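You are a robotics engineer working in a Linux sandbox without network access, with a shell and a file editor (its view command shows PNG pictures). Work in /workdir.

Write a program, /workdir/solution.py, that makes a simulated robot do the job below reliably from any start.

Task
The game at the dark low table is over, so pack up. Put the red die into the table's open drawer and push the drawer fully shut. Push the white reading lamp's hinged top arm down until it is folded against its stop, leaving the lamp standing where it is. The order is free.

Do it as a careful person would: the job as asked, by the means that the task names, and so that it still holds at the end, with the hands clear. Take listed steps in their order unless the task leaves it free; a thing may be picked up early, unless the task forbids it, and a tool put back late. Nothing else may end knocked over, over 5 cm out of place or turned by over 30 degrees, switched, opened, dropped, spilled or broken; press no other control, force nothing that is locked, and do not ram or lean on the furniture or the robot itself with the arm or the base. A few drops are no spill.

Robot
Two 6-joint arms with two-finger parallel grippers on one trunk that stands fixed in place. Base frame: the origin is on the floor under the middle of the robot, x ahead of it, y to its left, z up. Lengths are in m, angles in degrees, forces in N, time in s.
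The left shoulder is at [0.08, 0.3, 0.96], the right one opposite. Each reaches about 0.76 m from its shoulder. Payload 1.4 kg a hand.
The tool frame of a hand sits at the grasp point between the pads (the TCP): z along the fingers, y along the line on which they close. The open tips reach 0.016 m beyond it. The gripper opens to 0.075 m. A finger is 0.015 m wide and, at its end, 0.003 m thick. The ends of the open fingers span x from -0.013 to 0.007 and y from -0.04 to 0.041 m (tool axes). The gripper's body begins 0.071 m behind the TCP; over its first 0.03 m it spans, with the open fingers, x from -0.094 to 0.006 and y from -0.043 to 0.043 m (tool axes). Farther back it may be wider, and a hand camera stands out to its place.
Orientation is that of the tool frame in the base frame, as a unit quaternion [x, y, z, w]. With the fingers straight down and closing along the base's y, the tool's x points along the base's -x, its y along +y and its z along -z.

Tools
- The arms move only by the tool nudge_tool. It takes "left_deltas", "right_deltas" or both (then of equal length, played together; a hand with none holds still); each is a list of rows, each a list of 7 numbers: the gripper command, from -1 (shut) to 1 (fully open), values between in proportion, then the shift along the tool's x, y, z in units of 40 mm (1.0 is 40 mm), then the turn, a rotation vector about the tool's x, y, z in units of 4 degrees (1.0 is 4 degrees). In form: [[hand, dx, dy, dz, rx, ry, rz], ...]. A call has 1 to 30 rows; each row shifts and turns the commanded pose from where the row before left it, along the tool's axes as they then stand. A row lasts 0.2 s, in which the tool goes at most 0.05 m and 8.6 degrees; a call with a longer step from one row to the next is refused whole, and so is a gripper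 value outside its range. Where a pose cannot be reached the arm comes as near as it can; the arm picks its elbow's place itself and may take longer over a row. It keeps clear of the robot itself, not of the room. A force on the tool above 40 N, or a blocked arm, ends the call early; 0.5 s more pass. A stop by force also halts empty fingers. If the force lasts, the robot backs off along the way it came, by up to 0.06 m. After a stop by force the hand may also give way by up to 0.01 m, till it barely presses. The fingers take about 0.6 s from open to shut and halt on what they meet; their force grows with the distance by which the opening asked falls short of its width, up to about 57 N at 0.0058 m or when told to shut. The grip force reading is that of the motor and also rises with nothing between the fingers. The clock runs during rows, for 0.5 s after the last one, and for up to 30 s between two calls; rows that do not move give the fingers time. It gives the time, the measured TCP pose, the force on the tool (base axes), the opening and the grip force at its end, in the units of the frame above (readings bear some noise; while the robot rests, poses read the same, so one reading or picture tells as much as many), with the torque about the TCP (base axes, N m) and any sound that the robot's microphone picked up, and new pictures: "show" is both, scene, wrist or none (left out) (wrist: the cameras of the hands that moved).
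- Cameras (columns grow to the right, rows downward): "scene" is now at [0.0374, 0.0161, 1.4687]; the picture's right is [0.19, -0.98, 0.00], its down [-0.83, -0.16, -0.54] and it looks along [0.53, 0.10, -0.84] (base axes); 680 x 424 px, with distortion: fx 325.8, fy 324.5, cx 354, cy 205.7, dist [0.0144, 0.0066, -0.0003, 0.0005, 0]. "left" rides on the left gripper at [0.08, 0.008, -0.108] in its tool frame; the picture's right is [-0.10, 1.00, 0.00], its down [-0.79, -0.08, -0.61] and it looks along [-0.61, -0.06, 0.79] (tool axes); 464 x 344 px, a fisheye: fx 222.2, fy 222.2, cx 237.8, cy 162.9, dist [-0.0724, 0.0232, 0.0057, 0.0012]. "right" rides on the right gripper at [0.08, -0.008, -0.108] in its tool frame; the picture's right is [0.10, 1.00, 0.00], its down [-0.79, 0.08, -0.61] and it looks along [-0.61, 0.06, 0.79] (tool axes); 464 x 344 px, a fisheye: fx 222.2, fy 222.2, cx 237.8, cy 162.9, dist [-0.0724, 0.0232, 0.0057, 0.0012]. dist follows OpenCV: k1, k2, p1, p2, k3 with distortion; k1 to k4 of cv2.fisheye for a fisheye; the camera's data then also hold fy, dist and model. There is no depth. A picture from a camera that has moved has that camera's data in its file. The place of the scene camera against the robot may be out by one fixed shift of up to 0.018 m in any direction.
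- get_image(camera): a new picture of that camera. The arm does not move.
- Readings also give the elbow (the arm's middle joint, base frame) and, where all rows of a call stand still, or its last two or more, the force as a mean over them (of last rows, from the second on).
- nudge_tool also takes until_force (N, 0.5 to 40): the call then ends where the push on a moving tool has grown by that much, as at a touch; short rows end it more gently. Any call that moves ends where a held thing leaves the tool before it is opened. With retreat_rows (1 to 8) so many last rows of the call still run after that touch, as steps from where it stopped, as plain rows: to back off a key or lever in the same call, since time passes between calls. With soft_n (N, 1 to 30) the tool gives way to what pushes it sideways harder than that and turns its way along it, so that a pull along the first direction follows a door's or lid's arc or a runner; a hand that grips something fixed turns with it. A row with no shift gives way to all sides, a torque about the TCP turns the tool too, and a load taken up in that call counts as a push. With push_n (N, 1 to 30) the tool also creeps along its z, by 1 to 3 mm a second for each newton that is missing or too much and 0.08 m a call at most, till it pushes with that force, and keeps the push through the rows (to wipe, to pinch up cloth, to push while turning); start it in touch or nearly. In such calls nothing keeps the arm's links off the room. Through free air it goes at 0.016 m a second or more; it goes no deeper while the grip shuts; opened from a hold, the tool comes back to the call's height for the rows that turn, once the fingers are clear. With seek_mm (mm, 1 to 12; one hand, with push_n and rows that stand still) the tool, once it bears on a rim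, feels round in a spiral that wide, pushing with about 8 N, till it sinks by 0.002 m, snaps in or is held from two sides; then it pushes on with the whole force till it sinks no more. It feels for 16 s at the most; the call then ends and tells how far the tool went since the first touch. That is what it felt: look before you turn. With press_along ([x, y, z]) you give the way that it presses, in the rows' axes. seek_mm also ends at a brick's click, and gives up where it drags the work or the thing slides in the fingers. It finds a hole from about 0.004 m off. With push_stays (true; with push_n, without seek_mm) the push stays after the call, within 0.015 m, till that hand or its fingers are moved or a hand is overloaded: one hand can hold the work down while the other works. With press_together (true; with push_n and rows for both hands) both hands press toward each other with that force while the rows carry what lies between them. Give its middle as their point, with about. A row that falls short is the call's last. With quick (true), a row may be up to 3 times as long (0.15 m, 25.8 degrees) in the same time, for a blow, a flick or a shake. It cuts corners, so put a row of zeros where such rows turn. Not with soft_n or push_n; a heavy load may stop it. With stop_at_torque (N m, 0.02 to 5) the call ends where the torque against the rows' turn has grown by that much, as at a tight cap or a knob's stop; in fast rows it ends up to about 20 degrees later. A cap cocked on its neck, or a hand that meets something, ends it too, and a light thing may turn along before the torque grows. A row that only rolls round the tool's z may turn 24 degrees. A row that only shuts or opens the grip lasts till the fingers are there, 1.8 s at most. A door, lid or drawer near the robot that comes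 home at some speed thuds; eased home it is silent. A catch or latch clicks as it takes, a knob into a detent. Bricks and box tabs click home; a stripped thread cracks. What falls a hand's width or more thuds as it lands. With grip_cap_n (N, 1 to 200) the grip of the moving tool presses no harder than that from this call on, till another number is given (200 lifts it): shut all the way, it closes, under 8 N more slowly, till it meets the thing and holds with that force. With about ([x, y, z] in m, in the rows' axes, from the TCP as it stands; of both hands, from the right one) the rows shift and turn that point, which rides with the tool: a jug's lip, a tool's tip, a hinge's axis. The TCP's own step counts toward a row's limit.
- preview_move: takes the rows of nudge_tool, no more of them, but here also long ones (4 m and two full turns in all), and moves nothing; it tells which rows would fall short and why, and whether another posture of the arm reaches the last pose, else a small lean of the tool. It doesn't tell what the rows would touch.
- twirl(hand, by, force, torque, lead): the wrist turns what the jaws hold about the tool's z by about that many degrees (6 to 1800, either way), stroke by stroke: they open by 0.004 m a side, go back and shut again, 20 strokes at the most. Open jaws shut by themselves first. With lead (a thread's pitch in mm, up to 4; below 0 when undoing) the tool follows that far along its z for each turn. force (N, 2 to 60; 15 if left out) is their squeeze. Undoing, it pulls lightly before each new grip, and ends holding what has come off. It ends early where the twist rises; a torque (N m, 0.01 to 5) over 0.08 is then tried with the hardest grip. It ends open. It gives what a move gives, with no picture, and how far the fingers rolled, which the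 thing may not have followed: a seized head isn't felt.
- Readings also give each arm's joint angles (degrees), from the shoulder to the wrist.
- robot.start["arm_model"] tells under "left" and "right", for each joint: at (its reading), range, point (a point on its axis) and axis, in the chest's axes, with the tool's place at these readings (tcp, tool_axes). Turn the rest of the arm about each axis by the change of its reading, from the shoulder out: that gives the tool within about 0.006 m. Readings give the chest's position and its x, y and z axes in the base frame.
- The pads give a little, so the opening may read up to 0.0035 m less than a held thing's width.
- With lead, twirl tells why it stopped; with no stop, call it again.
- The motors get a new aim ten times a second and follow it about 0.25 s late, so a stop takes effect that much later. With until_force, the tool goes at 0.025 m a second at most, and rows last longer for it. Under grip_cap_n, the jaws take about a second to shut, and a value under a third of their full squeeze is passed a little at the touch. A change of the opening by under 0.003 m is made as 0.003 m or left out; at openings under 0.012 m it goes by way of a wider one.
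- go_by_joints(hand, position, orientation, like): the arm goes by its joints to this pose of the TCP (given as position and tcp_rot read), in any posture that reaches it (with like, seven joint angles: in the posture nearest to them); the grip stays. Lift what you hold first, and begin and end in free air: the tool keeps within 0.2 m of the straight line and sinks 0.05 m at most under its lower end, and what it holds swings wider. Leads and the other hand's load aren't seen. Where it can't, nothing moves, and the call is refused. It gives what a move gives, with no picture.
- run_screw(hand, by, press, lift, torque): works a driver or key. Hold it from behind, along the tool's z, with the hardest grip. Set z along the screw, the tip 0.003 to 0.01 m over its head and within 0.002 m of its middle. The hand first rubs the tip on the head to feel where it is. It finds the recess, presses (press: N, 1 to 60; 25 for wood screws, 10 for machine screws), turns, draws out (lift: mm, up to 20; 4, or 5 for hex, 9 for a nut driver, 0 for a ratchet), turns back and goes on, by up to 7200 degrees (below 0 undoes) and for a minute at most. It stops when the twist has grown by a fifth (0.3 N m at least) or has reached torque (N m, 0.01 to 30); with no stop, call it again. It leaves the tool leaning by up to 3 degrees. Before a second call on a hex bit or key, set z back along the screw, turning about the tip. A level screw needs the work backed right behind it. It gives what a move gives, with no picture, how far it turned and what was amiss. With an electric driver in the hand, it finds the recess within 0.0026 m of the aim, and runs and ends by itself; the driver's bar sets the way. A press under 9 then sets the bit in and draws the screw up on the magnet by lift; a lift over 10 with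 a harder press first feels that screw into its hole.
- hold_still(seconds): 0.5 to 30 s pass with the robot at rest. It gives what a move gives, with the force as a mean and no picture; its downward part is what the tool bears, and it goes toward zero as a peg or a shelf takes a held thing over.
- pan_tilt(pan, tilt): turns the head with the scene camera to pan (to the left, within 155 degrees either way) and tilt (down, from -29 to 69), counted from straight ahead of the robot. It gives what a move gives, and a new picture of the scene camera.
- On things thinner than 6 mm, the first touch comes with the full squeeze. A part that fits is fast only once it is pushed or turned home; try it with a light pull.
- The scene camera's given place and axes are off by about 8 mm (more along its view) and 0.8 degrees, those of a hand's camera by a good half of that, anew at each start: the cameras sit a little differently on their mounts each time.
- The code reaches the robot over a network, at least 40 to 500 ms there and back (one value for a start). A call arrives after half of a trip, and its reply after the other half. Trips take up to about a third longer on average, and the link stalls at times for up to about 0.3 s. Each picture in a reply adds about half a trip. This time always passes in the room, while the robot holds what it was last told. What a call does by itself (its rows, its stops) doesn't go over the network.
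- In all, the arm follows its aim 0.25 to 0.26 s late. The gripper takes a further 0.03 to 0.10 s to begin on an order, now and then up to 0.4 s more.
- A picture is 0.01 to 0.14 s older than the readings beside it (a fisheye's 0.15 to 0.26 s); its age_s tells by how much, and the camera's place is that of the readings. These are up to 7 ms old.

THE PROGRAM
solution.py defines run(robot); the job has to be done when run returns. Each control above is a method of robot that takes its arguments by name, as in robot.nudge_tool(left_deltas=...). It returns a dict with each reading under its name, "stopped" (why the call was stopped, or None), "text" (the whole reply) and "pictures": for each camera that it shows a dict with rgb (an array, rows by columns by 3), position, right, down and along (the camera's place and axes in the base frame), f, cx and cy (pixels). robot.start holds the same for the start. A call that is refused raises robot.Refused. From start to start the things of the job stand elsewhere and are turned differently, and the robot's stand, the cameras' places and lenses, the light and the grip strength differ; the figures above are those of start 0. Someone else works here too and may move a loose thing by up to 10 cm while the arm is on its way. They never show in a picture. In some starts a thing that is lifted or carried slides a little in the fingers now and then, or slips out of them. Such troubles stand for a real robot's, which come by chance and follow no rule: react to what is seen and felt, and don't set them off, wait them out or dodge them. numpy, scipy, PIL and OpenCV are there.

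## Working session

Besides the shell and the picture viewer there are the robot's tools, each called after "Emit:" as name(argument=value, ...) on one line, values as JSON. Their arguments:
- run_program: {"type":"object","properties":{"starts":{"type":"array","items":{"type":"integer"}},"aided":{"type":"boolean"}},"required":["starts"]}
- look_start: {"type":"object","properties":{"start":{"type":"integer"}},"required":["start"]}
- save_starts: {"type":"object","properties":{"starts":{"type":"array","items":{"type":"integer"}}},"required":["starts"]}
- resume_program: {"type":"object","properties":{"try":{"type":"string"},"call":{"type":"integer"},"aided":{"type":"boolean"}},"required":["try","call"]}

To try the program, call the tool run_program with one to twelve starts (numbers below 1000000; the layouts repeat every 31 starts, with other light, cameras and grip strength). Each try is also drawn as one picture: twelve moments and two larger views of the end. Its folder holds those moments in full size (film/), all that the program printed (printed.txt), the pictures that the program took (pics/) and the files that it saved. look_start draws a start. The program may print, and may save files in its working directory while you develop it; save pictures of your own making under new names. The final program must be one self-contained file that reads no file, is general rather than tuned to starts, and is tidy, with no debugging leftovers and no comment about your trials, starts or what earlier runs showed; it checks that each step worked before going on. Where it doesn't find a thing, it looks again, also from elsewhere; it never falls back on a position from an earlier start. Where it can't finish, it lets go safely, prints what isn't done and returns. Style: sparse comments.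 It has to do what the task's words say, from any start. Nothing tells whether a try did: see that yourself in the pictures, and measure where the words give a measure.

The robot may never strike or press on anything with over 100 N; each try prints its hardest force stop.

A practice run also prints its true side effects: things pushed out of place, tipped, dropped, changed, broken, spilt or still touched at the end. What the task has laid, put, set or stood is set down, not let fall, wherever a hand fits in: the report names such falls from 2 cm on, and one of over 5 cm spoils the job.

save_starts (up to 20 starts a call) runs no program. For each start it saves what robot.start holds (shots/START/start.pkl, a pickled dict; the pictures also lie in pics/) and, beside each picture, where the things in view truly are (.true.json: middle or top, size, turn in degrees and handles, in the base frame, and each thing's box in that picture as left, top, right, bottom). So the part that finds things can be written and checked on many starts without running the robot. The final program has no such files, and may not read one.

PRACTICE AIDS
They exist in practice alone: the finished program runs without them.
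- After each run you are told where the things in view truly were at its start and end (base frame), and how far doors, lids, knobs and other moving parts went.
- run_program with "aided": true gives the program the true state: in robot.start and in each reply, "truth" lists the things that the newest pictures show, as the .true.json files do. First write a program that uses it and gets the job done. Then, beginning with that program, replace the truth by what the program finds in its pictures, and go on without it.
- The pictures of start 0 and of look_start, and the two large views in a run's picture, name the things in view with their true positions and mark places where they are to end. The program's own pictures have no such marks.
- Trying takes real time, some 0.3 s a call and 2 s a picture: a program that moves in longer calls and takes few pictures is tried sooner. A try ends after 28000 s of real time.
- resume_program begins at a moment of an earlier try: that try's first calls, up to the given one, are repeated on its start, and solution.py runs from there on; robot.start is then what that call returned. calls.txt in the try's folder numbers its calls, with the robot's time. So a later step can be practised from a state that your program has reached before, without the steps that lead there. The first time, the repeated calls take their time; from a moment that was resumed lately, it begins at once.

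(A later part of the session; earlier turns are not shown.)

View /workdir/pics/mA.png

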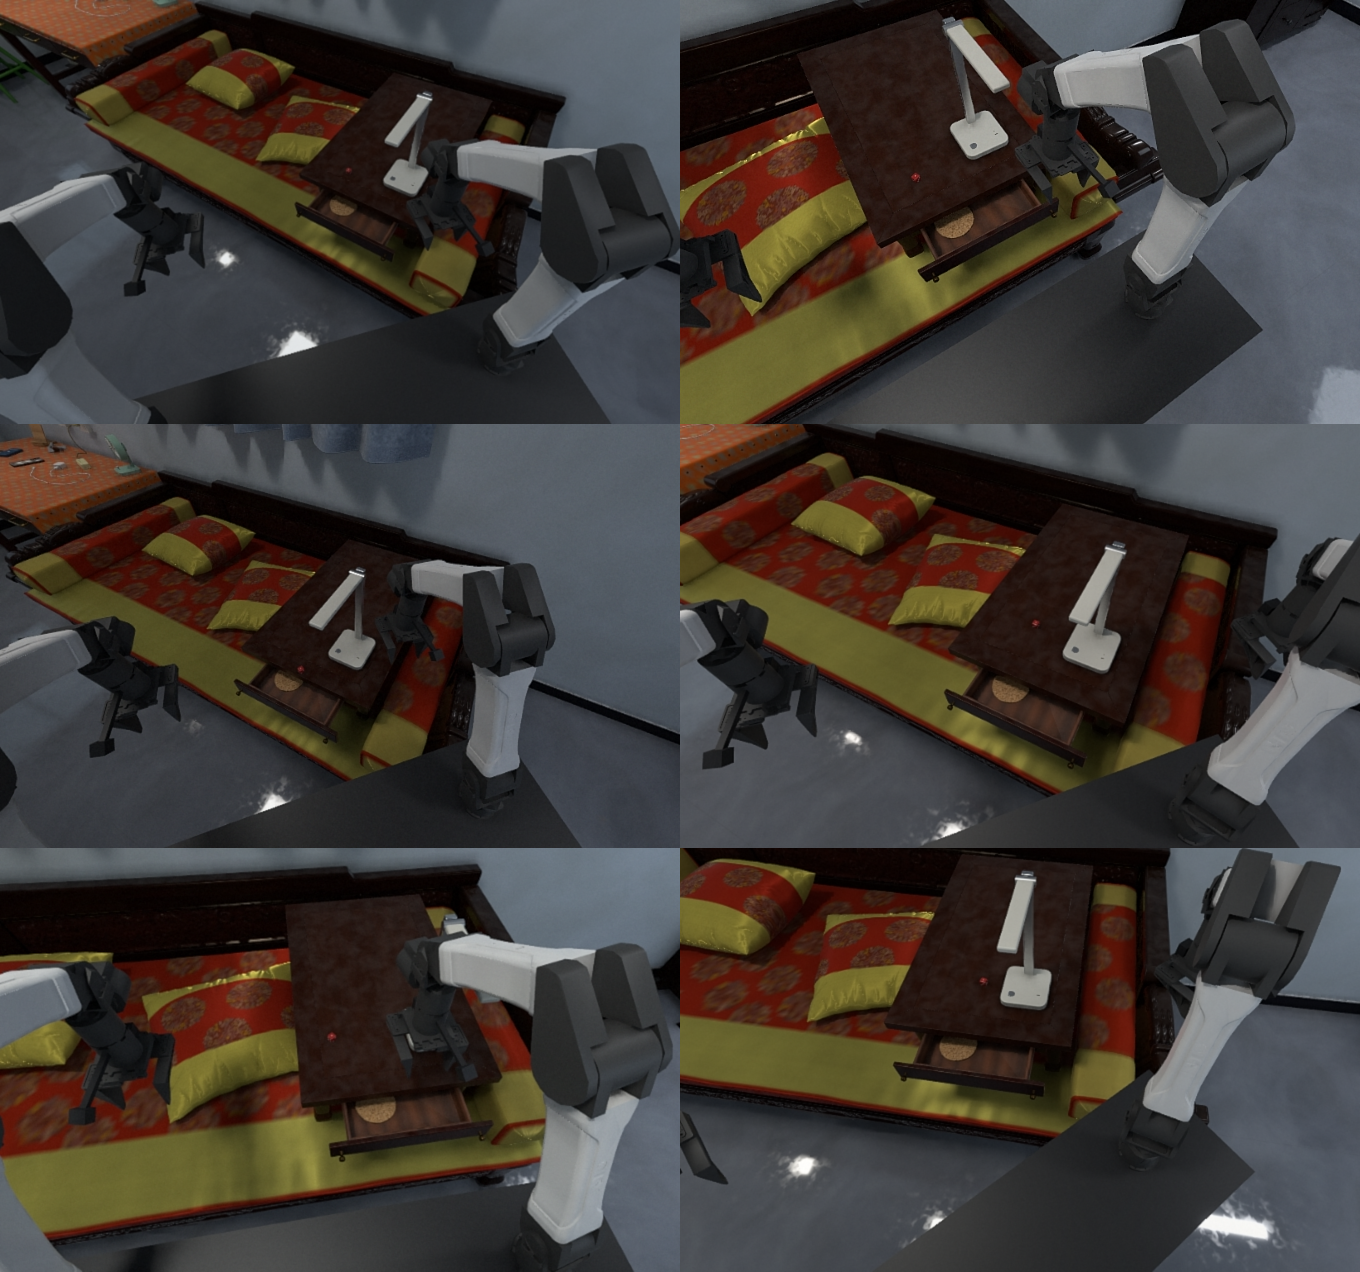

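```bash
cd /workdir; python3 -c "
import pickle
for i in range(31):
    s=pickle.load(open(f'shots/{i}/start.pkl','rb'))
    p=s['pictures']['scene']
    print(i,s['left_position'],s['left_joint angles'],s['right_position'],s['right_tcp_rot'],s['right_joint angles'],s['chest position'],p['position'],p['f'],p['rgb'].shape)
"
python3 -c "
from PIL import Image
im=Image.new('RGB',(1400,1300))
im.paste(Image.open('shots/8/pics/000_scene.png').crop((200,0,400,290)).resize((700,1015),Image.LANCZOS),(0,0))
im.paste(Image.open('shots/27/pics/000_scene.png').crop((200,10,400,300)).resize((700,1015),Image.LANCZOS),(700,0))
im=im.crop((0,0,1400,1015)).point(lambda v:int(255*(v/255)**0.6))
im.save('pics/z.png')
"
```

```text
0 [0.3984, 0.2996, 0.8858] [0.3, 26.7, 0.0, 93.1, 59.9, 90.4, -0.3] [0.3975, -0.2997, 0.8846] [-0.001, 1.0, 0.004, 0.002] [-0.2, 26.7, 0.0, 93.4, 59.8, 89.5, -0.2] [-0.0, -0.0, 0.9601] [0.0374 0.0161 1.4687] 325.8 (424, 680, 3)
1 [0.397, 0.303, 0.8845] [-0.3, 26.7, 0.0, 93.4, 59.8, 90.4, -0.3] [0.3971, -0.2999, 0.8842] [-0.002, 1.0, 0.004, 0.0] [-0.2, 26.9, 0.0, 93.3, 59.8, 89.5, -0.3] [-0.0001, -0.0002, 0.96] [ 0.0381 -0.0159  1.4694] 309.6 (424, 680, 3)
2 [0.3974, 0.3008, 0.8852] [-0.3, 26.6, 0.0, 93.3, 59.9, 89.5, -0.3] [0.3973, -0.2977, 0.8842] [-0.005, 1.0, 0.003, 0.001] [0.3, 26.8, 0.0, 93.3, 59.7, 89.7, -0.3] [-0.0002, -0.0, 0.96] [5.6000e-02 7.0000e-04 1.4897e+00] 281.9 (424, 680, 3)
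3 [0.3943, 0.2992, 0.8931] [0.3, 26.3, 0.0, 92.1, 62.3, 90.4, -0.2] [0.3988, -0.3027, 0.8845] [0.0, 1.0, -0.003, 0.004] [-0.3, 26.7, 0.0, 93.3, 59.5, 90.3, -0.3] [-0.0001, -0.0001, 0.9601] [0.0467 0.0209 1.4799] 337.6 (424, 680, 3)
4 [0.3969, 0.2965, 0.8866] [0.3, 26.6, 0.0, 93.0, 60.3, 89.4, -0.3] [0.3975, -0.3001, 0.8852] [-0.004, 1.0, -0.003, 0.002] [0.2, 26.6, 0.0, 93.3, 59.9, 90.3, -0.3] [-0.0001, 0.0, 0.96] [0.0357 0.0082 1.4661] 264.6 (424, 680, 3)
5 [0.3982, 0.2971, 0.8855] [0.3, 26.6, 0.0, 93.3, 59.7, 89.6, -0.3] [0.3979, -0.3022, 0.8845] [0.001, 1.0, 0.003, 0.002] [-0.4, 26.8, 0.0, 93.3, 59.7, 89.7, -0.4] [0.0001, 0.0, 0.96] [ 0.0429 -0.0054  1.4731] 301.4 (424, 680, 3)
6 [0.3943, 0.2977, 0.8873] [0.3, 26.7, 0.0, 92.9, 61.1, 89.6, -0.3] [0.3064, -0.2981, 0.8844] [-0.005, 1.0, 0.003, 0.002] [0.3, 7.9, 0.0, 118.4, 53.5, 89.6, -0.3] [0.0001, 0.0, 0.96] [ 0.0413 -0.0225  1.4742] 282.7 (424, 680, 3)
7 [0.3967, 0.301, 0.885] [-0.3, 26.8, 0.0, 93.2, 60.1, 89.6, -0.3] [0.3986, -0.3011, 0.8846] [-0.003, 1.0, -0.004, 0.003] [0.1, 26.8, 0.0, 93.2, 59.6, 90.5, -0.2] [-0.0, -0.0002, 0.9599] [0.0405 0.0241 1.4738] 330.3 (424, 680, 3)
8 [0.3973, 0.2982, 0.8847] [0.2, 26.7, 0.0, 93.3, 59.9, 89.7, -0.3] [0.3049, -0.3001, 0.8843] [-0.004, 1.0, -0.004, -0.001] [0.3, 7.9, 0.0, 118.4, 53.8, 90.4, -0.3] [-0.0001, -0.0, 0.96] [ 0.0232 -0.0414  1.4648] 347.2 (424, 680, 3)
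9 [0.3992, 0.2992, 0.885] [0.3, 26.8, 0.0, 93.2, 59.5, 90.3, -0.3] [0.3968, -0.3009, 0.8844] [-0.002, 1.0, 0.0, 0.0] [-0.1, 26.8, 0.0, 93.3, 60.0, 90.0, -0.3] [-0.0001, 0.0001, 0.9599] [0.0459 0.0194 1.4785] 274.7 (424, 680, 3)
10 [0.3939, 0.2995, 0.8883] [0.2, 26.6, 0.0, 92.8, 61.4, 90.1, -0.3] [0.3971, -0.2995, 0.8842] [-0.005, 1.0, -0.004, 0.0] [0.3, 26.8, 0.0, 93.3, 59.9, 90.4, -0.2] [0.0001, -0.0001, 0.96] [ 0.0456 -0.0292  1.4814] 273.9 (424, 680, 3)
11 [0.3973, 0.3005, 0.8855] [-0.3, 26.7, 0.0, 93.2, 60.0, 89.6, -0.3] [0.3948, -0.3006, 0.8848] [0.0, 1.0, 0.005, -0.004] [-0.3, 26.8, 0.0, 93.3, 60.5, 89.5, -0.3] [0.0, -0.0001, 0.9599] [0.0423 0.0024 1.4722] 311.5 (424, 680, 3)
12 [0.3975, 0.3031, 0.8852] [-0.3, 26.7, 0.0, 93.2, 59.9, 90.4, -0.3] [0.3962, -0.3006, 0.8844] [-0.004, 1.0, -0.003, -0.002] [0.1, 26.8, 0.0, 93.3, 60.1, 90.3, -0.3] [0.0001, -0.0002, 0.9602] [0.0361 0.0296 1.471 ] 310.3 (424, 680, 3)
13 [0.3945, 0.2975, 0.8905] [0.3, 26.4, 0.0, 92.5, 61.7, 89.7, -0.3] [0.3972, -0.3033, 0.8845] [0.001, 1.0, -0.003, 0.001] [-0.3, 26.7, 0.0, 93.3, 59.8, 90.4, -0.2] [-0.0, 0.0001, 0.9601] [0.0386 0.0105 1.469 ] 310.4 (424, 680, 3)
14 [0.3983, 0.3001, 0.8855] [0.2, 26.7, 0.0, 93.2, 59.8, 90.4, -0.2] [0.3063, -0.3024, 0.8845] [0.0, 1.0, -0.003, 0.002] [-0.2, 7.9, 0.0, 118.3, 53.6, 90.4, -0.2] [-0.0, 0.0, 0.96] [ 0.0394 -0.0155  1.4705] 345.3 (424, 680, 3)
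15 [0.3991, 0.2993, 0.8869] [0.3, 26.6, 0.0, 92.9, 60.0, 90.3, -0.3] [0.2351, -0.6054, 0.891] [-0.005, 1.0, -0.008, 0.01] [-54.5, 23.9, 0.0, 95.8, 58.9, 89.6, -55.1] [0.0001, 0.0002, 0.9601] [ 0.0432 -0.0296  1.4786] 343.8 (424, 680, 3)
16 [0.3985, 0.2995, 0.8855] [0.3, 26.7, 0.0, 93.1, 59.8, 90.3, -0.4] [0.397, -0.2982, 0.8845] [-0.004, 1.0, 0.003, 0.001] [0.2, 26.7, 0.0, 93.4, 59.8, 89.7, -0.3] [0.0001, -0.0, 0.9601] [0.0429 0.0074 1.4731] 317.9 (424, 680, 3)
17 [0.397, 0.3029, 0.8854] [-0.3, 26.7, 0.0, 93.3, 60.0, 90.4, -0.2] [0.3984, -0.301, 0.8849] [0.0, 1.0, 0.004, 0.004] [-0.3, 26.7, 0.0, 93.3, 59.6, 89.6, -0.3] [-0.0001, -0.0, 0.9598] [ 0.0434 -0.0302  1.4791] 298.5 (424, 680, 3)
18 [0.3981, 0.3031, 0.8856] [-0.3, 26.7, 0.0, 93.2, 59.9, 90.5, -0.2] [0.3975, -0.299, 0.8847] [-0.003, 1.0, 0.003, 0.002] [0.0, 26.7, 0.0, 93.3, 59.8, 89.6, -0.3] [0.0001, -0.0, 0.96] [0.0379 0.0093 1.4682] 335.3 (424, 680, 3)
19 [0.3971, 0.2997, 0.8856] [0.3, 26.6, 0.0, 93.3, 60.0, 90.5, -0.2] [0.398, -0.2991, 0.8843] [-0.004, 1.0, 0.003, 0.002] [0.1, 26.8, 0.0, 93.2, 59.7, 89.7, -0.3] [0.0002, 0.0, 0.9601] [0.0463 0.0182 1.4788] 320.3 (424, 680, 3)
20 [0.3986, 0.3001, 0.886] [0.1, 26.6, 0.0, 93.2, 59.8, 90.1, -0.3] [0.3995, -0.3004, 0.8865] [-0.004, 1.0, -0.004, 0.006] [0.2, 26.5, 0.0, 93.1, 59.6, 90.4, -0.3] [0.0, 0.0, 0.96] [ 0.0327 -0.0289  1.4677] 285.8 (424, 680, 3)
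21 [0.3977, 0.3007, 0.8852] [-0.3, 26.7, 0.0, 93.2, 60.0, 89.6, -0.3] [0.3034, -0.302, 0.8845] [0.001, 1.0, -0.003, -0.004] [-0.3, 7.9, 0.0, 118.4, 54.1, 90.3, -0.2] [0.0, -0.0001, 0.9598] [ 0.0295 -0.0375  1.4681] 322.3 (424, 680, 3)
22 [0.3981, 0.2997, 0.8848] [-0.1, 26.7, 0.0, 93.3, 59.7, 89.6, -0.3] [0.3966, -0.3006, 0.8841] [0.0, 1.0, 0.003, -0.002] [-0.3, 26.9, 0.0, 93.3, 60.0, 89.6, -0.3] [-0.0001, -0.0002, 0.96] [0.0406 0.011  1.4711] 299.0 (424, 680, 3)
23 [0.3989, 0.3023, 0.8856] [-0.3, 26.6, 0.0, 93.2, 59.7, 90.2, -0.2] [0.398, -0.298, 0.8846] [-0.004, 1.0, 0.003, 0.003] [0.2, 26.7, 0.0, 93.3, 59.7, 89.7, -0.3] [-0.0001, -0.0001, 0.96] [0.0459 0.018  1.4782] 330.3 (424, 680, 3)
24 [0.3969, 0.3002, 0.8854] [0.2, 26.7, 0.0, 93.2, 60.1, 90.5, -0.3] [0.398, -0.3029, 0.8845] [0.0, 1.0, -0.004, 0.002] [-0.2, 26.8, 0.0, 93.3, 59.7, 90.4, -0.2] [-0.0, 0.0002, 0.9599] [ 0.0456 -0.007   1.4761] 357.4 (424, 680, 3)
25 [0.3974, 0.2997, 0.8866] [0.3, 26.6, 0.0, 93.1, 60.2, 90.4, -0.2] [0.3983, -0.2999, 0.8853] [-0.004, 1.0, -0.003, 0.004] [0.2, 26.6, 0.0, 93.3, 59.7, 90.4, -0.3] [0.0001, -0.0, 0.9598] [ 0.0482 -0.0049  1.4791] 360.5 (424, 680, 3)
26 [0.3975, 0.3008, 0.8856] [0.1, 26.6, 0.0, 93.3, 59.9, 90.4, -0.3] [0.3887, -0.2225, 0.885] [0.001, 1.0, 0.001, 0.003] [11.7, 26.3, 0.0, 93.8, 59.5, 90.0, 11.8] [0.0001, 0.0001, 0.96] [ 0.0408 -0.0136  1.4716] 355.7 (424, 680, 3)
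27 [0.4005, 0.3005, 0.9039] [-0.3, 25.6, 0.0, 90.3, 63.2, 89.6, -0.3] [0.2075, -0.6215, 0.8826] [0.003, 1.0, -0.011, 0.003] [-59.0, 24.4, 0.0, 97.2, 57.1, 90.5, -58.7] [-0.0, 0.0, 0.9601] [ 0.0217 -0.0493  1.4676] 356.6 (424, 680, 3)
28 [0.398, 0.2991, 0.8852] [0.0, 26.7, 0.0, 93.3, 59.8, 89.6, -0.3] [0.3061, -0.3025, 0.8844] [-0.001, 1.0, -0.004, 0.001] [-0.3, 7.9, 0.0, 118.3, 53.6, 90.4, -0.3] [0.0, -0.0, 0.96] [ 0.042  -0.0103  1.4725] 284.2 (424, 680, 3)
29 [0.398, 0.3008, 0.8855] [-0.3, 26.7, 0.0, 93.2, 59.9, 89.7, -0.2] [0.3969, -0.303, 0.8844] [0.0, 1.0, -0.003, 0.0] [-0.3, 26.8, 0.0, 93.4, 59.8, 90.3, -0.3] [-0.0, 0.0001, 0.9601] [ 0.0422 -0.0143  1.4734] 336.9 (424, 680, 3)
30 [0.3981, 0.3006, 0.8863] [-0.2, 26.6, 0.0, 93.0, 60.1, 89.7, -0.3] [0.3987, -0.2997, 0.8855] [-0.003, 1.0, -0.003, 0.004] [0.2, 26.6, 0.0, 93.2, 59.7, 90.4, -0.2] [-0.0001, -0.0001, 0.96] [ 0.0404 -0.0203  1.4727] 313.3 (424, 680, 3)
```

View /workdir/pics/z.png

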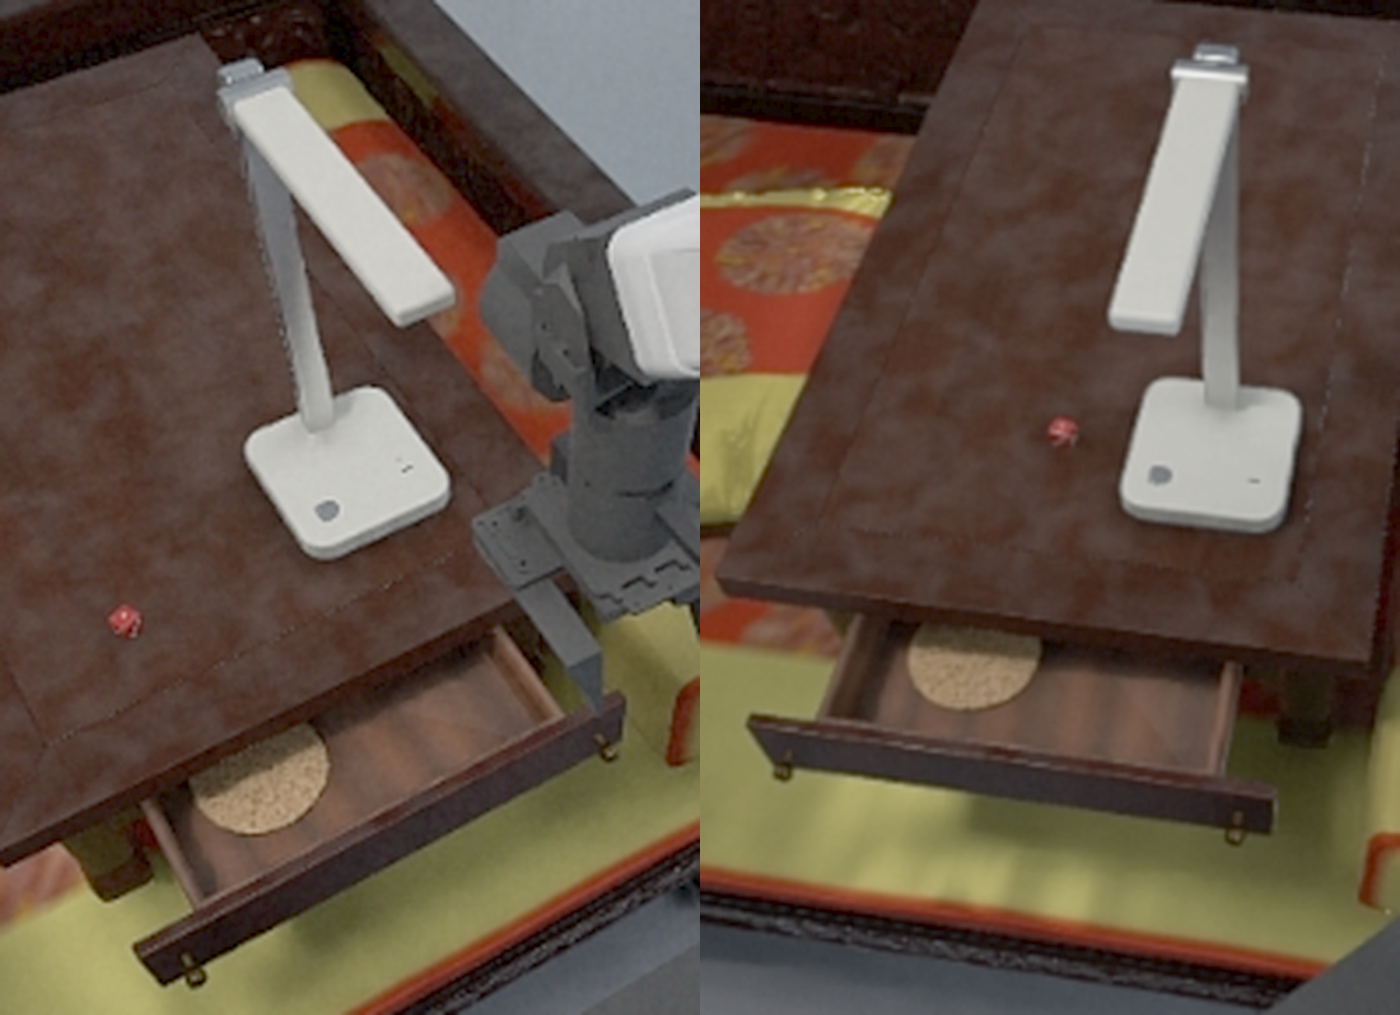

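```bash
mkdir -p /workdir/dev; cd /workdir/dev; cat > lib0.py <<'E'
import numpy as np, cv2, pickle
from scipy.spatial.transform import Rotation as Rot, Slerp
A=np.array
def tool(head,tilt,roll=0):
    return Rot.from_euler('ZYZ',[head,180-tilt,roll],degrees=True).as_matrix()
L1,L2,L3,WZ,WX=0.264,0.2523,0.0738,0.1667,0.0433
def ik(hand,p,R):
    s=1 if hand=='left' else -1
    w=p-R[:,2]*WZ-R[:,0]*WX
    az=np.arctan2(w[1]-0.3*s,w[0]-0.06)
    r=A([np.cos(az),np.sin(az),0]);n=A([-np.sin(az),np.cos(az),0]);z=R[:,2]
    yaw=np.arcsin(np.clip(z@n,-1,1)); pit=np.arctan2(z[2],z@r)
    if pit>np.pi/2: pit-=2*np.pi
    d=r*np.cos(pit)+A([0,0,np.sin(pit)])
    j5=w-L3*d; sh=A([0.06,0.3*s,0.96])+0.02*r
    a,b=(j5-sh)@r,j5[2]-0.96; D=np.hypot(a,b)
    c=(D*D-L1*L1-L2*L2)/(2*L1*L2)
    if abs(c)>1: return None
    bend=np.arccos(c); up=np.arctan2(b,a)+np.arctan2(L2*np.sin(bend),L1+L2*np.cos(bend))
    fore=up-bend
    x0=np.cross(n,d)
    roll=np.arctan2(R[:,1]@(-x0),R[:,0]@x0)
    q=np.degrees([-s*az,np.pi/2-up,0,bend,fore-pit,-s*yaw,-s*roll])+[0,0,0,13.8,-13.8,90,0]
    return q
def fk(m,q):
    T=np.eye(4)
    for a,at,pt,ax in zip(q,m['at'],m['point'],m['axis']):
        ax=A(ax,float)
        if not ax.any(): continue
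        R=Rot.from_rotvec(ax/np.linalg.norm(ax)*np.radians(a-at)).as_matrix();M=np.eye(4);M[:3,:3]=R;M[:3,3]=A(pt)-R@A(pt);T=T@M
    return T[:3,:3]@A(m['tcp'])+T[:3,3]+[0,0,.96],T[:3,:3]@A(m['tool_axes']).T
def pose(r,h): return A(r[h+'_position']),Rot.from_quat(r[h+'_tcp_rot']).as_matrix()
def rows(p0,R0,p1,R1,g,step=0.03,astep=7):
    rv=Rot.from_matrix(R0.T@R1).as_rotvec()
    n=int(max(1,np.ceil(np.linalg.norm(p1-p0)/step),np.ceil(np.degrees(np.linalg.norm(rv))/astep)))
    out=[];R=R0;dR=Rot.from_rotvec(rv/n).as_matrix()
    for i in range(n):
        out.append([float(g)]+list(map(float,R.T@(p1-p0)/n/0.04))+list(map(float,np.degrees(rv/n)/4)));R=R@dR
    return out
def project(c,P):
    M=A([c['right'],c['down'],c['along']]);q=(np.atleast_2d(P)-c['position'])@M.T;k=c['dist']
    if c['model']=='fisheye':
        r=np.hypot(q[:,0],q[:,1])+1e-12;t=np.arctan2(r,q[:,2]);s=t*(1+k[0]*t**2+k[1]*t**4+k[2]*t**6+k[3]*t**8)/r
        x,y=q[:,0]*s,q[:,1]*s
    else:
        x,y=q[:,0]/q[:,2],q[:,1]/q[:,2];r=x*x+y*y;s=1+k[0]*r+k[1]*r*r+k[4]*r**3
        x,y=x*s+2*k[2]*x*y+k[3]*(r+2*x*x),y*s+k[2]*(r+2*y*y)+2*k[3]*x*y
    return np.c_[c['f']*x+c['cx'],c['fy']*y+c['cy']]
def rays(c,uv):
    uv=np.atleast_2d(uv).astype(float);K=A([[c['f'],0,c['cx']],[0,c['fy'],c['cy']],[0,0,1]]);k=A(c['dist'],float)
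    if c['model']=='fisheye':
        x=(uv[:,0]-c['cx'])/c['f'];y=(uv[:,1]-c['cy'])/c['fy'];r=np.hypot(x,y)+1e-12;t=r.copy()
        for _ in range(12): t=r/(1+k[0]*t**2+k[1]*t**4+k[2]*t**6+k[3]*t**8)
        d=np.c_[x/r*np.sin(t),y/r*np.sin(t),np.cos(t)]
    else:
        u=cv2.undistortPoints(uv[:,None],K,k)[:,0];d=np.c_[u,np.ones(len(u))];d/=np.linalg.norm(d,axis=1)[:,None]
    return d@A([c['right'],c['down'],c['along']])
def onplane(c,uv,z):
    d=rays(c,uv);return c['position']+d*((z-c['position'][2])/d[:,2])[:,None]
E
cat > t1.py <<'E'
from lib0 import *
s=pickle.load(open('../shots/15/start.pkl','rb'))
rng=np.random.default_rng(0)
for h in ['left','right']:
    m=s['arm_model'][h]
    print(np.round(ik(h,*pose(s,h)),1),s[h+'_joint angles'])
    for i in range(3):
        q=A([rng.uniform(-50,50),rng.uniform(0,60),0,rng.uniform(40,120),rng.uniform(-60,60),rng.uniform(40,140),rng.uniform(-100,100)])
        print(np.round(q,1),np.round(ik(h,*fk(m,q)),1))
print(tool(0,0).round(2),tool(0,90).round(2))
E
python3 t1.py
```

```text
[ 0.3 26.5  0.  93.1 60.  89.7 -0.2] [0.3, 26.6, 0.0, 92.9, 60.0, 90.3, -0.3]
[ 13.7  16.2   0.   43.3 -58.  121.3  82.6] [ 13.9  16.3   0.   43.2 -58.1  58.7  82.3]
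[ 10.7  43.8   0.   83.5  52.2 121.6 -99.5] [ 10.6  43.7   0.   83.5  52.2  58.4 -99.5]
[ 35.7   2.    0.   98.4 -38.9 126.3   8.3] [ 35.8   2.1   0.   98.5 -39.1  53.6   8.3]
[-54.6  23.8   0.   95.9  58.9  90.4 -55.1] [-54.5, 23.9, 0.0, 95.8, 58.9, 89.6, -55.1]
[-20.   25.4   0.   42.3 -45.1 107.1  29.4] [-19.9  25.4   0.   42.3 -45.2  72.9  29.4]
[ 11.5  23.    0.  119.8  57.7 108.6  30.1] [ 11.6  22.9   0.  119.9  57.7  71.5  30.2]
[ 18.8  23.3   0.   50.8  26.6  92.5 -38. ] [ 18.8  23.1   0.   51.4  26.3  87.5 -38. ]
[[-1.  0.  0.]
 [ 0.  1.  0.]
 [-0.  0. -1.]] [[ 0.  0.  1.]
 [ 0.  1.  0.]
 [-1.  0.  0.]]
```

```bash
cd /workdir/dev; sed -i 's/fore-pit,-s\*yaw/fore-pit,s*yaw/' lib0.py; cat > arm0.py <<'E'
class Arm:
    def __init__(s,robot,h):
        s.robot,s.h=robot,h; s.r=robot.start; s.p,s.R=pose(s.r,h); s.g=1
    def go(s,p=None,R=None,g=None,step=0.03,astep=7,quiet=False,**kw):
        p=s.p if p is None else A(p,float);R=s.R if R is None else R; s.g=s.g if g is None else g
        rr=rows(s.p,s.R,p,R,s.g,step,astep)
        for i in range(0,len(rr),30):
            k=dict(kw)
            if i+30<len(rr): k.pop('show',None)
            s.r=s.robot.nudge_tool(**{s.h+'_deltas':rr[i:i+30]},**k)
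            if s.r['stopped']: break
        s.p,s.R=p,R
        mp,mR=pose(s.r,s.h)
        if not quiet: print(s.h,'t',s.r['t'],'cmd',p.round(4),'err',((mp-p)*1000).round(1),np.degrees(Rot.from_matrix(mR@R.T).as_rotvec()).round(1),'F',s.r[s.h+'_force'],'gap',s.r[s.h+'_finger_gap'],s.r['stopped'])
        return s.r
def keep(name,r):
    pickle.dump({k:v for k,v in r.items()},open(name+'.pkl','wb'))
E
cat > e1.py <<'E'
def run(robot):
    L=Arm(robot,'left');Rr=Arm(robot,'right')
    print(robot.start.keys())
    r=L.go([0.35,0.25,1.15],tool(-10,70))
    print(r['text'])
    r=L.go([0.30,0.02,1.2],tool(-80,90,90))
    keep('a',robot.pan_tilt(pan=10,tilt=50))
    L.go(g=-1);r=robot.hold_still(seconds=1)
    keep('b',robot.get_image(camera='scene'))
    keep('bl',robot.get_image(camera='left'))
    L.go(R=tool(-80,90,0),g=1)
    keep('c',robot.get_image(camera='scene'))
    L.go(g=-1);r=robot.hold_still(seconds=1)
    keep('d',robot.get_image(camera='scene'))
    L.go([0.35,0.2,1.0],tool(-20,30),g=1)
    for i in range(4): L.go()
    for i in range(5): L.go(L.p+[0,0,0.002])
    for i in range(5): L.go(L.p+[0,0.002,0])
    keep('e',L.go([0.33,0.12,0.72],tool(-50,60),show='both'))
    keep('f',L.go([0.40,0.14,0.70],tool(-80,70),show='both'))
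    print(L.r['text'])
E
cat lib0.py arm0.py e1.py > ../solution.py; python3 -c "
from lib0 import *
for p,R in [([0.35,0.25,1.15],tool(-10,70)),([0.30,0.02,1.2],tool(-80,90,90)),([0.30,0.02,1.2],tool(-80,90,0)),([0.33,0.12,0.72],tool(-50,60)),([0.40,0.14,0.70],tool(-80,70))]: print(ik('left',A(p),R))"
```

```text
[  9.57995305 -38.7748186    0.         117.44930878  31.32600468
  89.6052854   -0.14366679]
[ 36.22071622 -31.24638046   0.         131.79842205 -10.55204159
  46.22071622 -90.        ]
[ 2.87593872e+01 -2.27705707e+01  0.00000000e+00  1.17476934e+02
 -4.70636316e+00  3.87593872e+01  1.03226686e-14]
[ 24.22525938  53.02893492   0.         160.09129314 -90.45481006
  67.87815972 -13.57358802]
[  3.68615253  55.63481547   0.         129.53007999 -38.1912727
  24.07513456 -54.54920619]
```

Emit:
run_program(starts=[8], aided=true)

```text
start 8: the program ran to its end; ended at 39 s after 29 calls; force stops 0; side effects: none; picture: runs/004_start8/film.png
truly, at the start (base frame, m): dice middle [0.585, -0.058, 0.763], turned -155.0 degrees; low table drawer middle [0.497, -0.152, 0.683], slid to 0.12 (shut 0.0, open 0.22); reading lamp head middle [0.569, -0.252, 1.047], turned to -0.0 degrees (shut -86.0, open 0.0); reading lamp key middle [0.592, -0.219, 0.776], slid to -0.0 (shut 0.0, open 0.001); coaster middle [0.48, -0.092, 0.676], turned -90.0 degrees; reading lamp middle [0.628, -0.252, 0.905], turned -90.0 degrees
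truly, at the end (base frame, m): dice middle [0.585, -0.058, 0.763], turned -155.0 degrees; low table drawer middle [0.497, -0.152, 0.683], slid to 0.12 (shut 0.0, open 0.22); reading lamp head middle [0.569, -0.252, 1.047], turned to -0.0 degrees (shut -86.0, open 0.0); coaster middle [0.48, -0.092, 0.676], turned -90.0 degrees; reading lamp key middle [0.592, -0.219, 0.776], slid to -0.0 (shut 0.0, open 0.001); reading lamp middle [0.628, -0.252, 0.905], turned -90.0 degrees
truly, parts that move: low table drawer slides from 0 (shut) to 220 (open) mm: 120 at the start, 120 to 120 on the way, 120 at the end; reading lamp head turns from -86 (shut) to 0 (open) degrees: -0 at the start, -0 to -0 on the way, -0 at the end; reading lamp key slides from 0 (shut) to 1 (open) mm: -0 at the start, -0 to -0 on the way, -0 at the end
3.0 cmd [0.35 0.2  1.  ] err [-1.1 -0.4  0. ] [ 0.  -0.2 -0.7] F [-2.3, 0.5, -0.2] gap 0.0749 None
left t 23.9 cmd [0.35 0.2  1.  ] err [-1.1 -0.4  0. ] [ 0.  -0.2 -0.7] F [-1.8, 0.8, -0.4] gap 0.0749 None
left t 24.7 cmd [0.35 0.2  1.  ] err [-1.1 -0.4  0. ] [ 0.  -0.3 -0.7] F [-1.9, -0.6, -1.6] gap 0.0749 None
left t 25.6 cmd [0.35 0.2  1.  ] err [-1.1 -0.4  0.1] [ 0.  -0.3 -0.7] F [-1.5, 0.6, -1.9] gap 0.0749 None
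left t 26.5 cmd [0.35  0.2   1.002] err [-1.3 -0.3 -1.2] [ 0.  -0.2 -0.7] F [-3.5, 0.9, -2.0] gap 0.0749 None
left t 27.3 cmd [0.35  0.2   1.004] err [-1.6 -0.3 -1.7] [ 0.  -0.2 -0.7] F [-2.4, 0.8, -2.2] gap 0.0749 None
left t 28.2 cmd [0.35  0.2   1.006] err [-0.7 -0.9 -1.2] [ 0.  -0.3 -0.7] F [-1.4, 0.7, -1.9] gap 0.0749 None
left t 29.1 cmd [0.35  0.2   1.008] err [-0.5 -0.7 -1.2] [-0.  -0.3 -0.6] F [-2.5, 0.6, -2.3] gap 0.0749 None
left t 29.9 cmd [0.35 0.2  1.01] err [-0.7 -0.7 -1. ] [-0.  -0.3 -0.6] F [-3.6, 0.7, -1.7] gap 0.0749 None
left t 30.8 cmd [0.35  0.202 1.01 ] err [-0.6 -1.7 -0.8] [-0.  -0.3 -0.5] F [-0.9, -0.9, -0.9] gap 0.0749 None
left t 31.7 cmd [0.35  0.204 1.01 ] err [-0.1 -2.  -0.9] [ 0.  -0.3 -0.3] F [-1.6, -0.8, -1.4] gap 0.0749 None
left t 32.6 cmd [0.35  0.206 1.01 ] err [ 0.6 -1.2 -1. ] [ 0.1 -0.3  0. ] F [1.9, -0.8, 1.0] gap 0.0749 None
left t 33.5 cmd [0.35  0.208 1.01 ] err [ 1.6 -0.4 -1. ] [ 0.3 -0.3  0.2] F [-0.2, -0.6, -1.1] gap 0.0749 None
left t 34.4 cmd [0.35 0.21 1.01] err [ 2.  -0.7 -0.9] [ 0.3 -0.3  0.2] F [1.2, -1.4, -0.7] gap 0.0749 None
left t 37.2 cmd [0.33 0.12 0.72] err [2.  4.6 8.2] [0.5 0.9 1.5] F [0.8, -1.6, 5.3] gap 0.0749 None
left t 39.1 cmd [0.4  0.14 0.7 ] err [1.1 4.4 9.2] [0.7 0.4 1. ] F [-1.7, -2.5, 1.1] gap 0.0749 None
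t: 39.1
left_position: [0.4011, 0.1444, 0.7092]
left_tcp_rot: [0.522, 0.636, -0.363, 0.437]
left_force: [-1.7, -2.5, 1.1]
left_torque: [0.04, 0.0, 0.11]
left_finger_gap: 0.0749
left_grasp_force: 0.0
left_joint angles: [3.3, 52.7, 0.0, 130.7, -36.3, 25.0, -54.2]
left_elbow: [0.29, 0.2869, 1.1199]
right_position: [0.3049, -0.3, 0.8843]
right_tcp_rot: [-0.005, 1.0, -0.004, -0.001]
right_force: [0.7, -0.1, 0.0]
right_torque: [-0.04, -0.03, 0.03]
right_finger_gap: 0.0749
right_grasp_force: 0.0
right_joint angles: [0.3, 7.9, 0.0, 118.4, 53.8, 90.4, -0.3]
right_elbow: [0.116, -0.3, 1.221]
left joints allow a turn about the tool's z of: [60.0, -180.0]
chest position: [-0.0001, -0.0, 0.96]
chest axes: [[1.0, 0.0, 0.0], [0.0, 1.0, 0.0], [0.0, 0.0, 1.0]]
head pan, tilt: [9.9, 50.0]
```

```bash
cd /workdir/runs/004_start8; ls . pics; head -40 printed.txt | cut -c1-200 | tail -32; cat > /workdir/dev/mont.py <<'E'
import sys
from PIL import Image
def mont(files,out,cols=2,scale=1.0,gamma=0.6,crop=None):
    ims=[Image.open(f).convert('RGB') for f in files]
    if crop: ims=[i.crop(crop) for i in ims]
    ims=[i.resize((int(i.width*scale),int(i.height*scale)),Image.LANCZOS).point(lambda v:int(255*(v/255)**gamma)) for i in ims]
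    w=max(i.width for i in ims);h=max(i.height for i in ims)
    im=Image.new('RGB',(w*cols,h*((len(ims)+cols-1)//cols)))
    for j,i in enumerate(ims): im.paste(i,((j%cols)*w,(j//cols)*h))
    im.save(out)
if __name__=='__main__':
    mont(sys.argv[3:],'/workdir/pics/m.png',int(sys.argv[1]),float(sys.argv[2]))
E
python3 /workdir/dev/mont.py 2 1 $(ls pics/*_scene.png | tail -6 | head -4) $(ls pics/*left.png | tail -2)
```

```text
.:
a.pkl
b.pkl
bl.pkl
c.pkl
calls.txt
d.pkl
e.pkl
f.pkl
film
film.png
pics
printed.txt
solution.py

pics:
000_left.json
000_left.png
000_right.json
000_right.png
000_scene.json
000_scene.png
004_scene.json
004_scene.png
007_scene.json
007_scene.png
008_left.json
008_left.png
010_scene.json
010_scene.png
013_scene.json
013_scene.png
031_left.json
031_left.png
031_scene.json
031_scene.png
032_left.json
032_left.png
032_scene.json
032_scene.png
left_grasp_force: 0.1
left_joint angles: [10.0, -38.5, 0.0, 116.8, 32.3, 89.8, 0.0]
left_elbow: [-0.082, 0.3252, 1.1671]
right_position: [0.3049, -0.2999, 0.8843]
right_tcp_rot: [-0.005, 1.0, -0.004, -0.001]
right_force: [-1.0, -0.4, -0.3]
right_torque: [0.04, 0.04, -0.01]
right_finger_gap: 0.0749
right_grasp_force: 0.0
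right_joint angles: [0.3, 7.9, 0.0, 118.4, 53.8, 90.4, -0.3]
right_elbow: [0.116, -0.3, 1.221]
left joints allow a turn about the tool's z of: [120.0, -120.0]
chest position: [-0.0001, -0.0, 0.96]
chest axes: [[1.0, 0.0, 0.0], [0.0, 1.0, 0.0], [0.0, 0.0, 1.0]]
head pan, tilt: [-30.9, 60.1]
left t 7.1 cmd [0.3  0.02 1.2 ] err [ 0.5  2.2 -2. ] [-0.2  0.1  0.6] F [-2.5, 1.8, -5.1] gap 0.0749 None
left t 10.1 cmd [0.3  0.02 1.2 ] err [-0.4  1.7 -1.9] [-0.2  0.1  0.3] F [-1.6, 1.1, -1.5] gap 0.0 None
left t 15.5 cmd [0.3  0.02 1.2 ] err [-1.   0.1 -2.2] [ 0.4 -0.2 -0. ] F [1.5, 0.1, 1.6] gap 0.0742 None
left t 17.0 cmd [0.3  0.02 1.2 ] err [-0.7  0.  -0.5] [ 0.  -0.2  0.1] F [0.0, 0.6, 1.5] gap 0.0 None
left t 22.1 cmd [0.35 0.2  1.  ] err [-1.1 -0.4  0. ] [ 0.  -0.3 -0.7] F [-1.0, -0.4, -0.1] gap 0.0749 None
left t 23.0 cmd [0.35 0.2  1.  ] err [-1.1 -0.4  0. ] [ 0.  -0.2 -0.7] F [-2.3, 0.5, -0.2] gap 0.0749 None
left t 23.9 cmd [0.35 0.2  1.  ] err [-1.1 -0.4  0. ] [ 0.  -0.2 -0.7] F [-1.8, 0.8, -0.4] gap 0.0749 None
left t 24.7 cmd [0.35 0.2  1.  ] err [-1.1 -0.4  0. ] [ 0.  -0.3 -0.7] F [-1.9, -0.6, -1.6] gap 0.0749 None
left t 25.6 cmd [0.35 0.2  1.  ] err [-1.1 -0.4  0.1] [ 0.  -0.3 -0.7] F [-1.5, 0.6, -1.9] gap 0.0749 None
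left t 26.5 cmd [0.35  0.2   1.002] err [-1.3 -0.3 -1.2] [ 0.  -0.2 -0.7] F [-3.5, 0.9, -2.0] gap 0.0749 None
left t 27.3 cmd [0.35  0.2   1.004] err [-1.6 -0.3 -1.7] [ 0.  -0.2 -0.7] F [-2.4, 0.8, -2.2] gap 0.0749 None
left t 28.2 cmd [0.35  0.2   1.006] err [-0.7 -0.9 -1.2] [ 0.  -0.3 -0.7] F [-1.4, 0.7, -1.9] gap 0.0749 None
left t 29.1 cmd [0.35  0.2   1.008] err [-0.5 -0.7 -1.2] [-0.  -0.3 -0.6] F [-2.5, 0.6, -2.3] gap 0.0749 None
left t 29.9 cmd [0.35 0.2  1.01] err [-0.7 -0.7 -1. ] [-0.  -0.3 -0.6] F [-3.6, 0.7, -1.7] gap 0.0749 None
left t 30.8 cmd [0.35  0.202 1.01 ] err [-0.6 -1.7 -0.8] [-0.  -0.3 -0.5] F [-0.9, -0.9, -0.9] gap 0.0749 None
left t 31.7 cmd [0.35  0.204 1.01 ] err [-0.1 -2.  -0.9] [ 0.  -0.3 -0.3] F [-1.6, -0.8, -1.4] gap 0.0749 None
left t 32.6 cmd [0.35  0.206 1.01 ] err [ 0.6 -1.2 -1. ] [ 0.1 -0.3  0. ] F [1.9, -0.8, 1.0] gap 0.0749 None
```

View /workdir/pics/m.png

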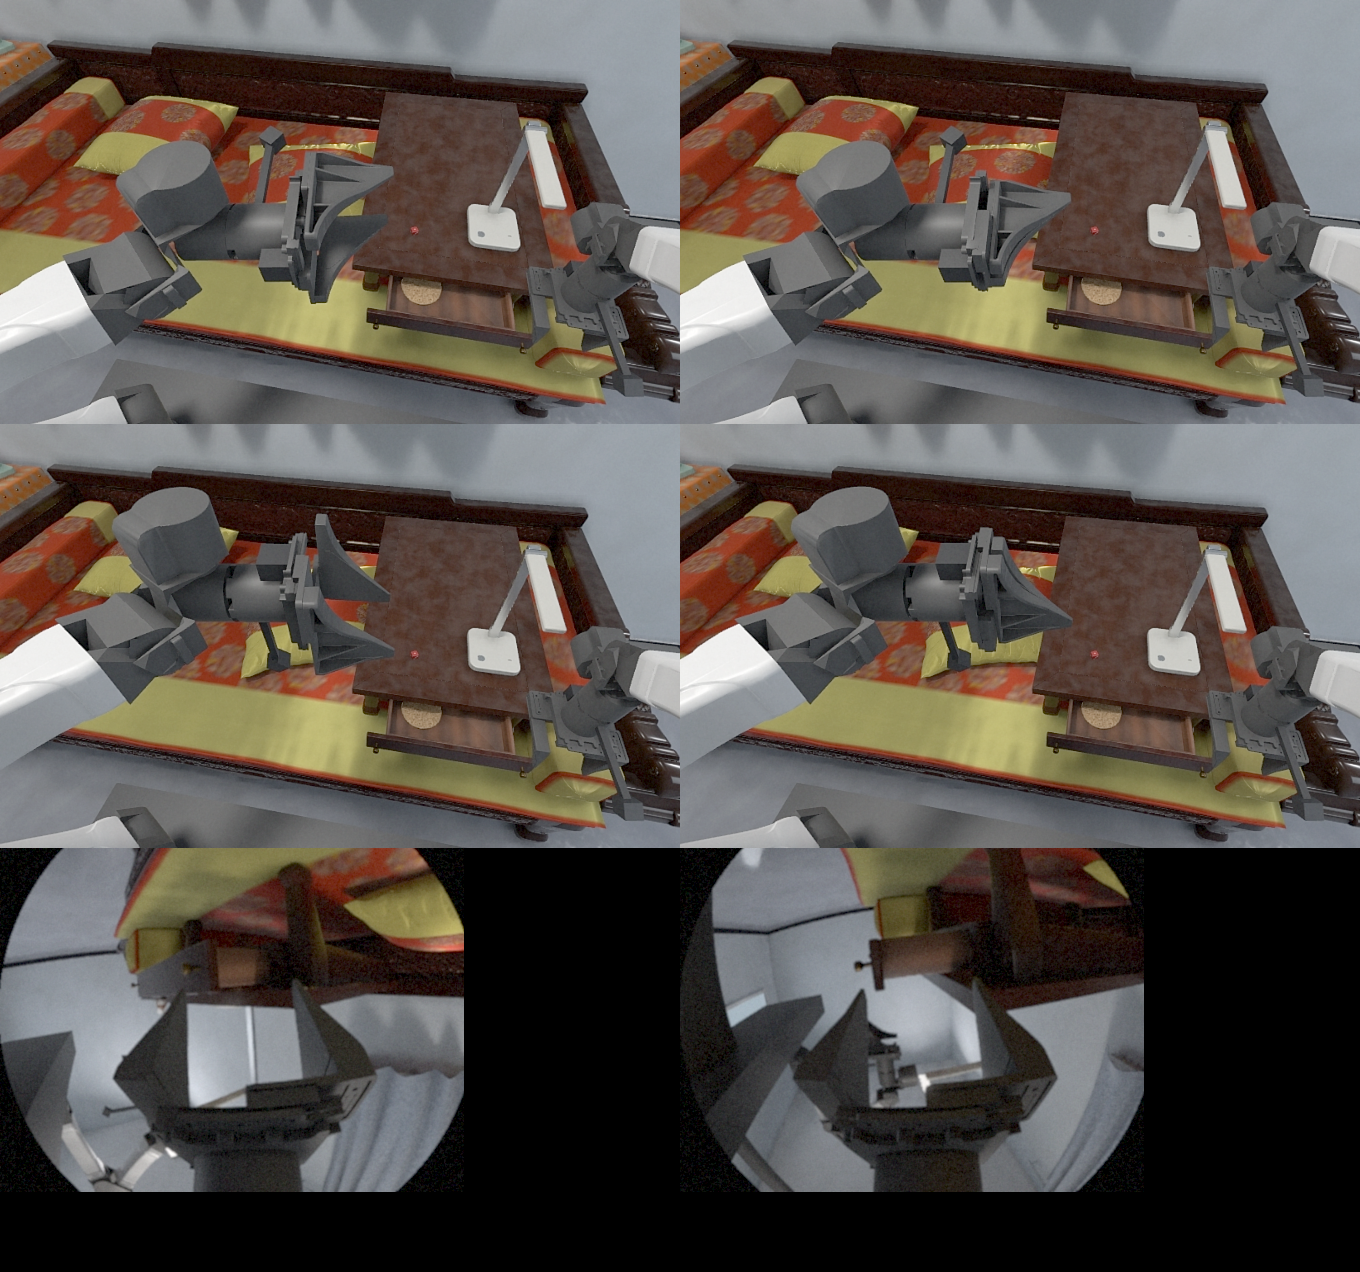

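```bash
cd /workdir/dev; cat > v1.py <<'E'
from lib0 import *
def up(c,S=3,g=0.6):
    im=(255*(c['rgb']/255.)**g).astype(np.uint8)[...,::-1]
    return cv2.resize(im,None,fx=S,fy=S,interpolation=cv2.INTER_CUBIC)
def line(im,c,P,col,S=3,n=12):
    P=A(P,float)
    for a,b in zip(P[:-1],P[1:]):
        u=project(c,np.linspace(a,b,n));u=((u+.5)*S-.5)
        cv2.polylines(im,[np.round(u*16).astype(np.int32)],False,col,1,cv2.LINE_AA,4)
if __name__=='__main__':
  out=[]
  for n,mode in [('b',0),('d',1),('c',1)]:
    r=pickle.load(open(f'../runs/004_start8/{n}.pkl','rb'));c=r['pictures']['scene'];p,R=pose(r,'left');im=up(c)
    f=(lambda a,z:[a,0,z]) if mode==0 else (lambda a,z:[-0.02,a,z])
    for a in np.arange(-.1,.101,.02): line(im,c,[p+R@f(a,-.16),p+R@f(a,.02)],(0,255,0) if abs(a)>1e-6 else (0,0,255))
    for z in np.arange(-.16,.021,.02): line(im,c,[p+R@f(-.1,z),p+R@f(.1,z)],(0,255,0) if abs(z)>1e-6 else (0,0,255))
    out.append(im[240:990,600:1260])
  cv2.imwrite('../pics/m.png',np.hstack(out[:2]))
E
python3 v1.py
```

```text
Traceback (most recent call last):
  File "/workdir/dev/v1.py", line 13, in <module>
    r=pickle.load(open(f'../runs/004_start8/{n}.pkl','rb'));c=r['pictures']['scene'];p,R=pose(r,'left');im=up(c)
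                                                                                         ~~~~^^^^^^^^^^
  File "/workdir/dev/lib0.py", line 32, in pose
    def pose(r,h): return A(r[h+'_position']),Rot.from_quat(r[h+'_tcp_rot']).as_matrix()
                            ~^^^^^^^^^^^^^^^
KeyError: 'left_position'
```

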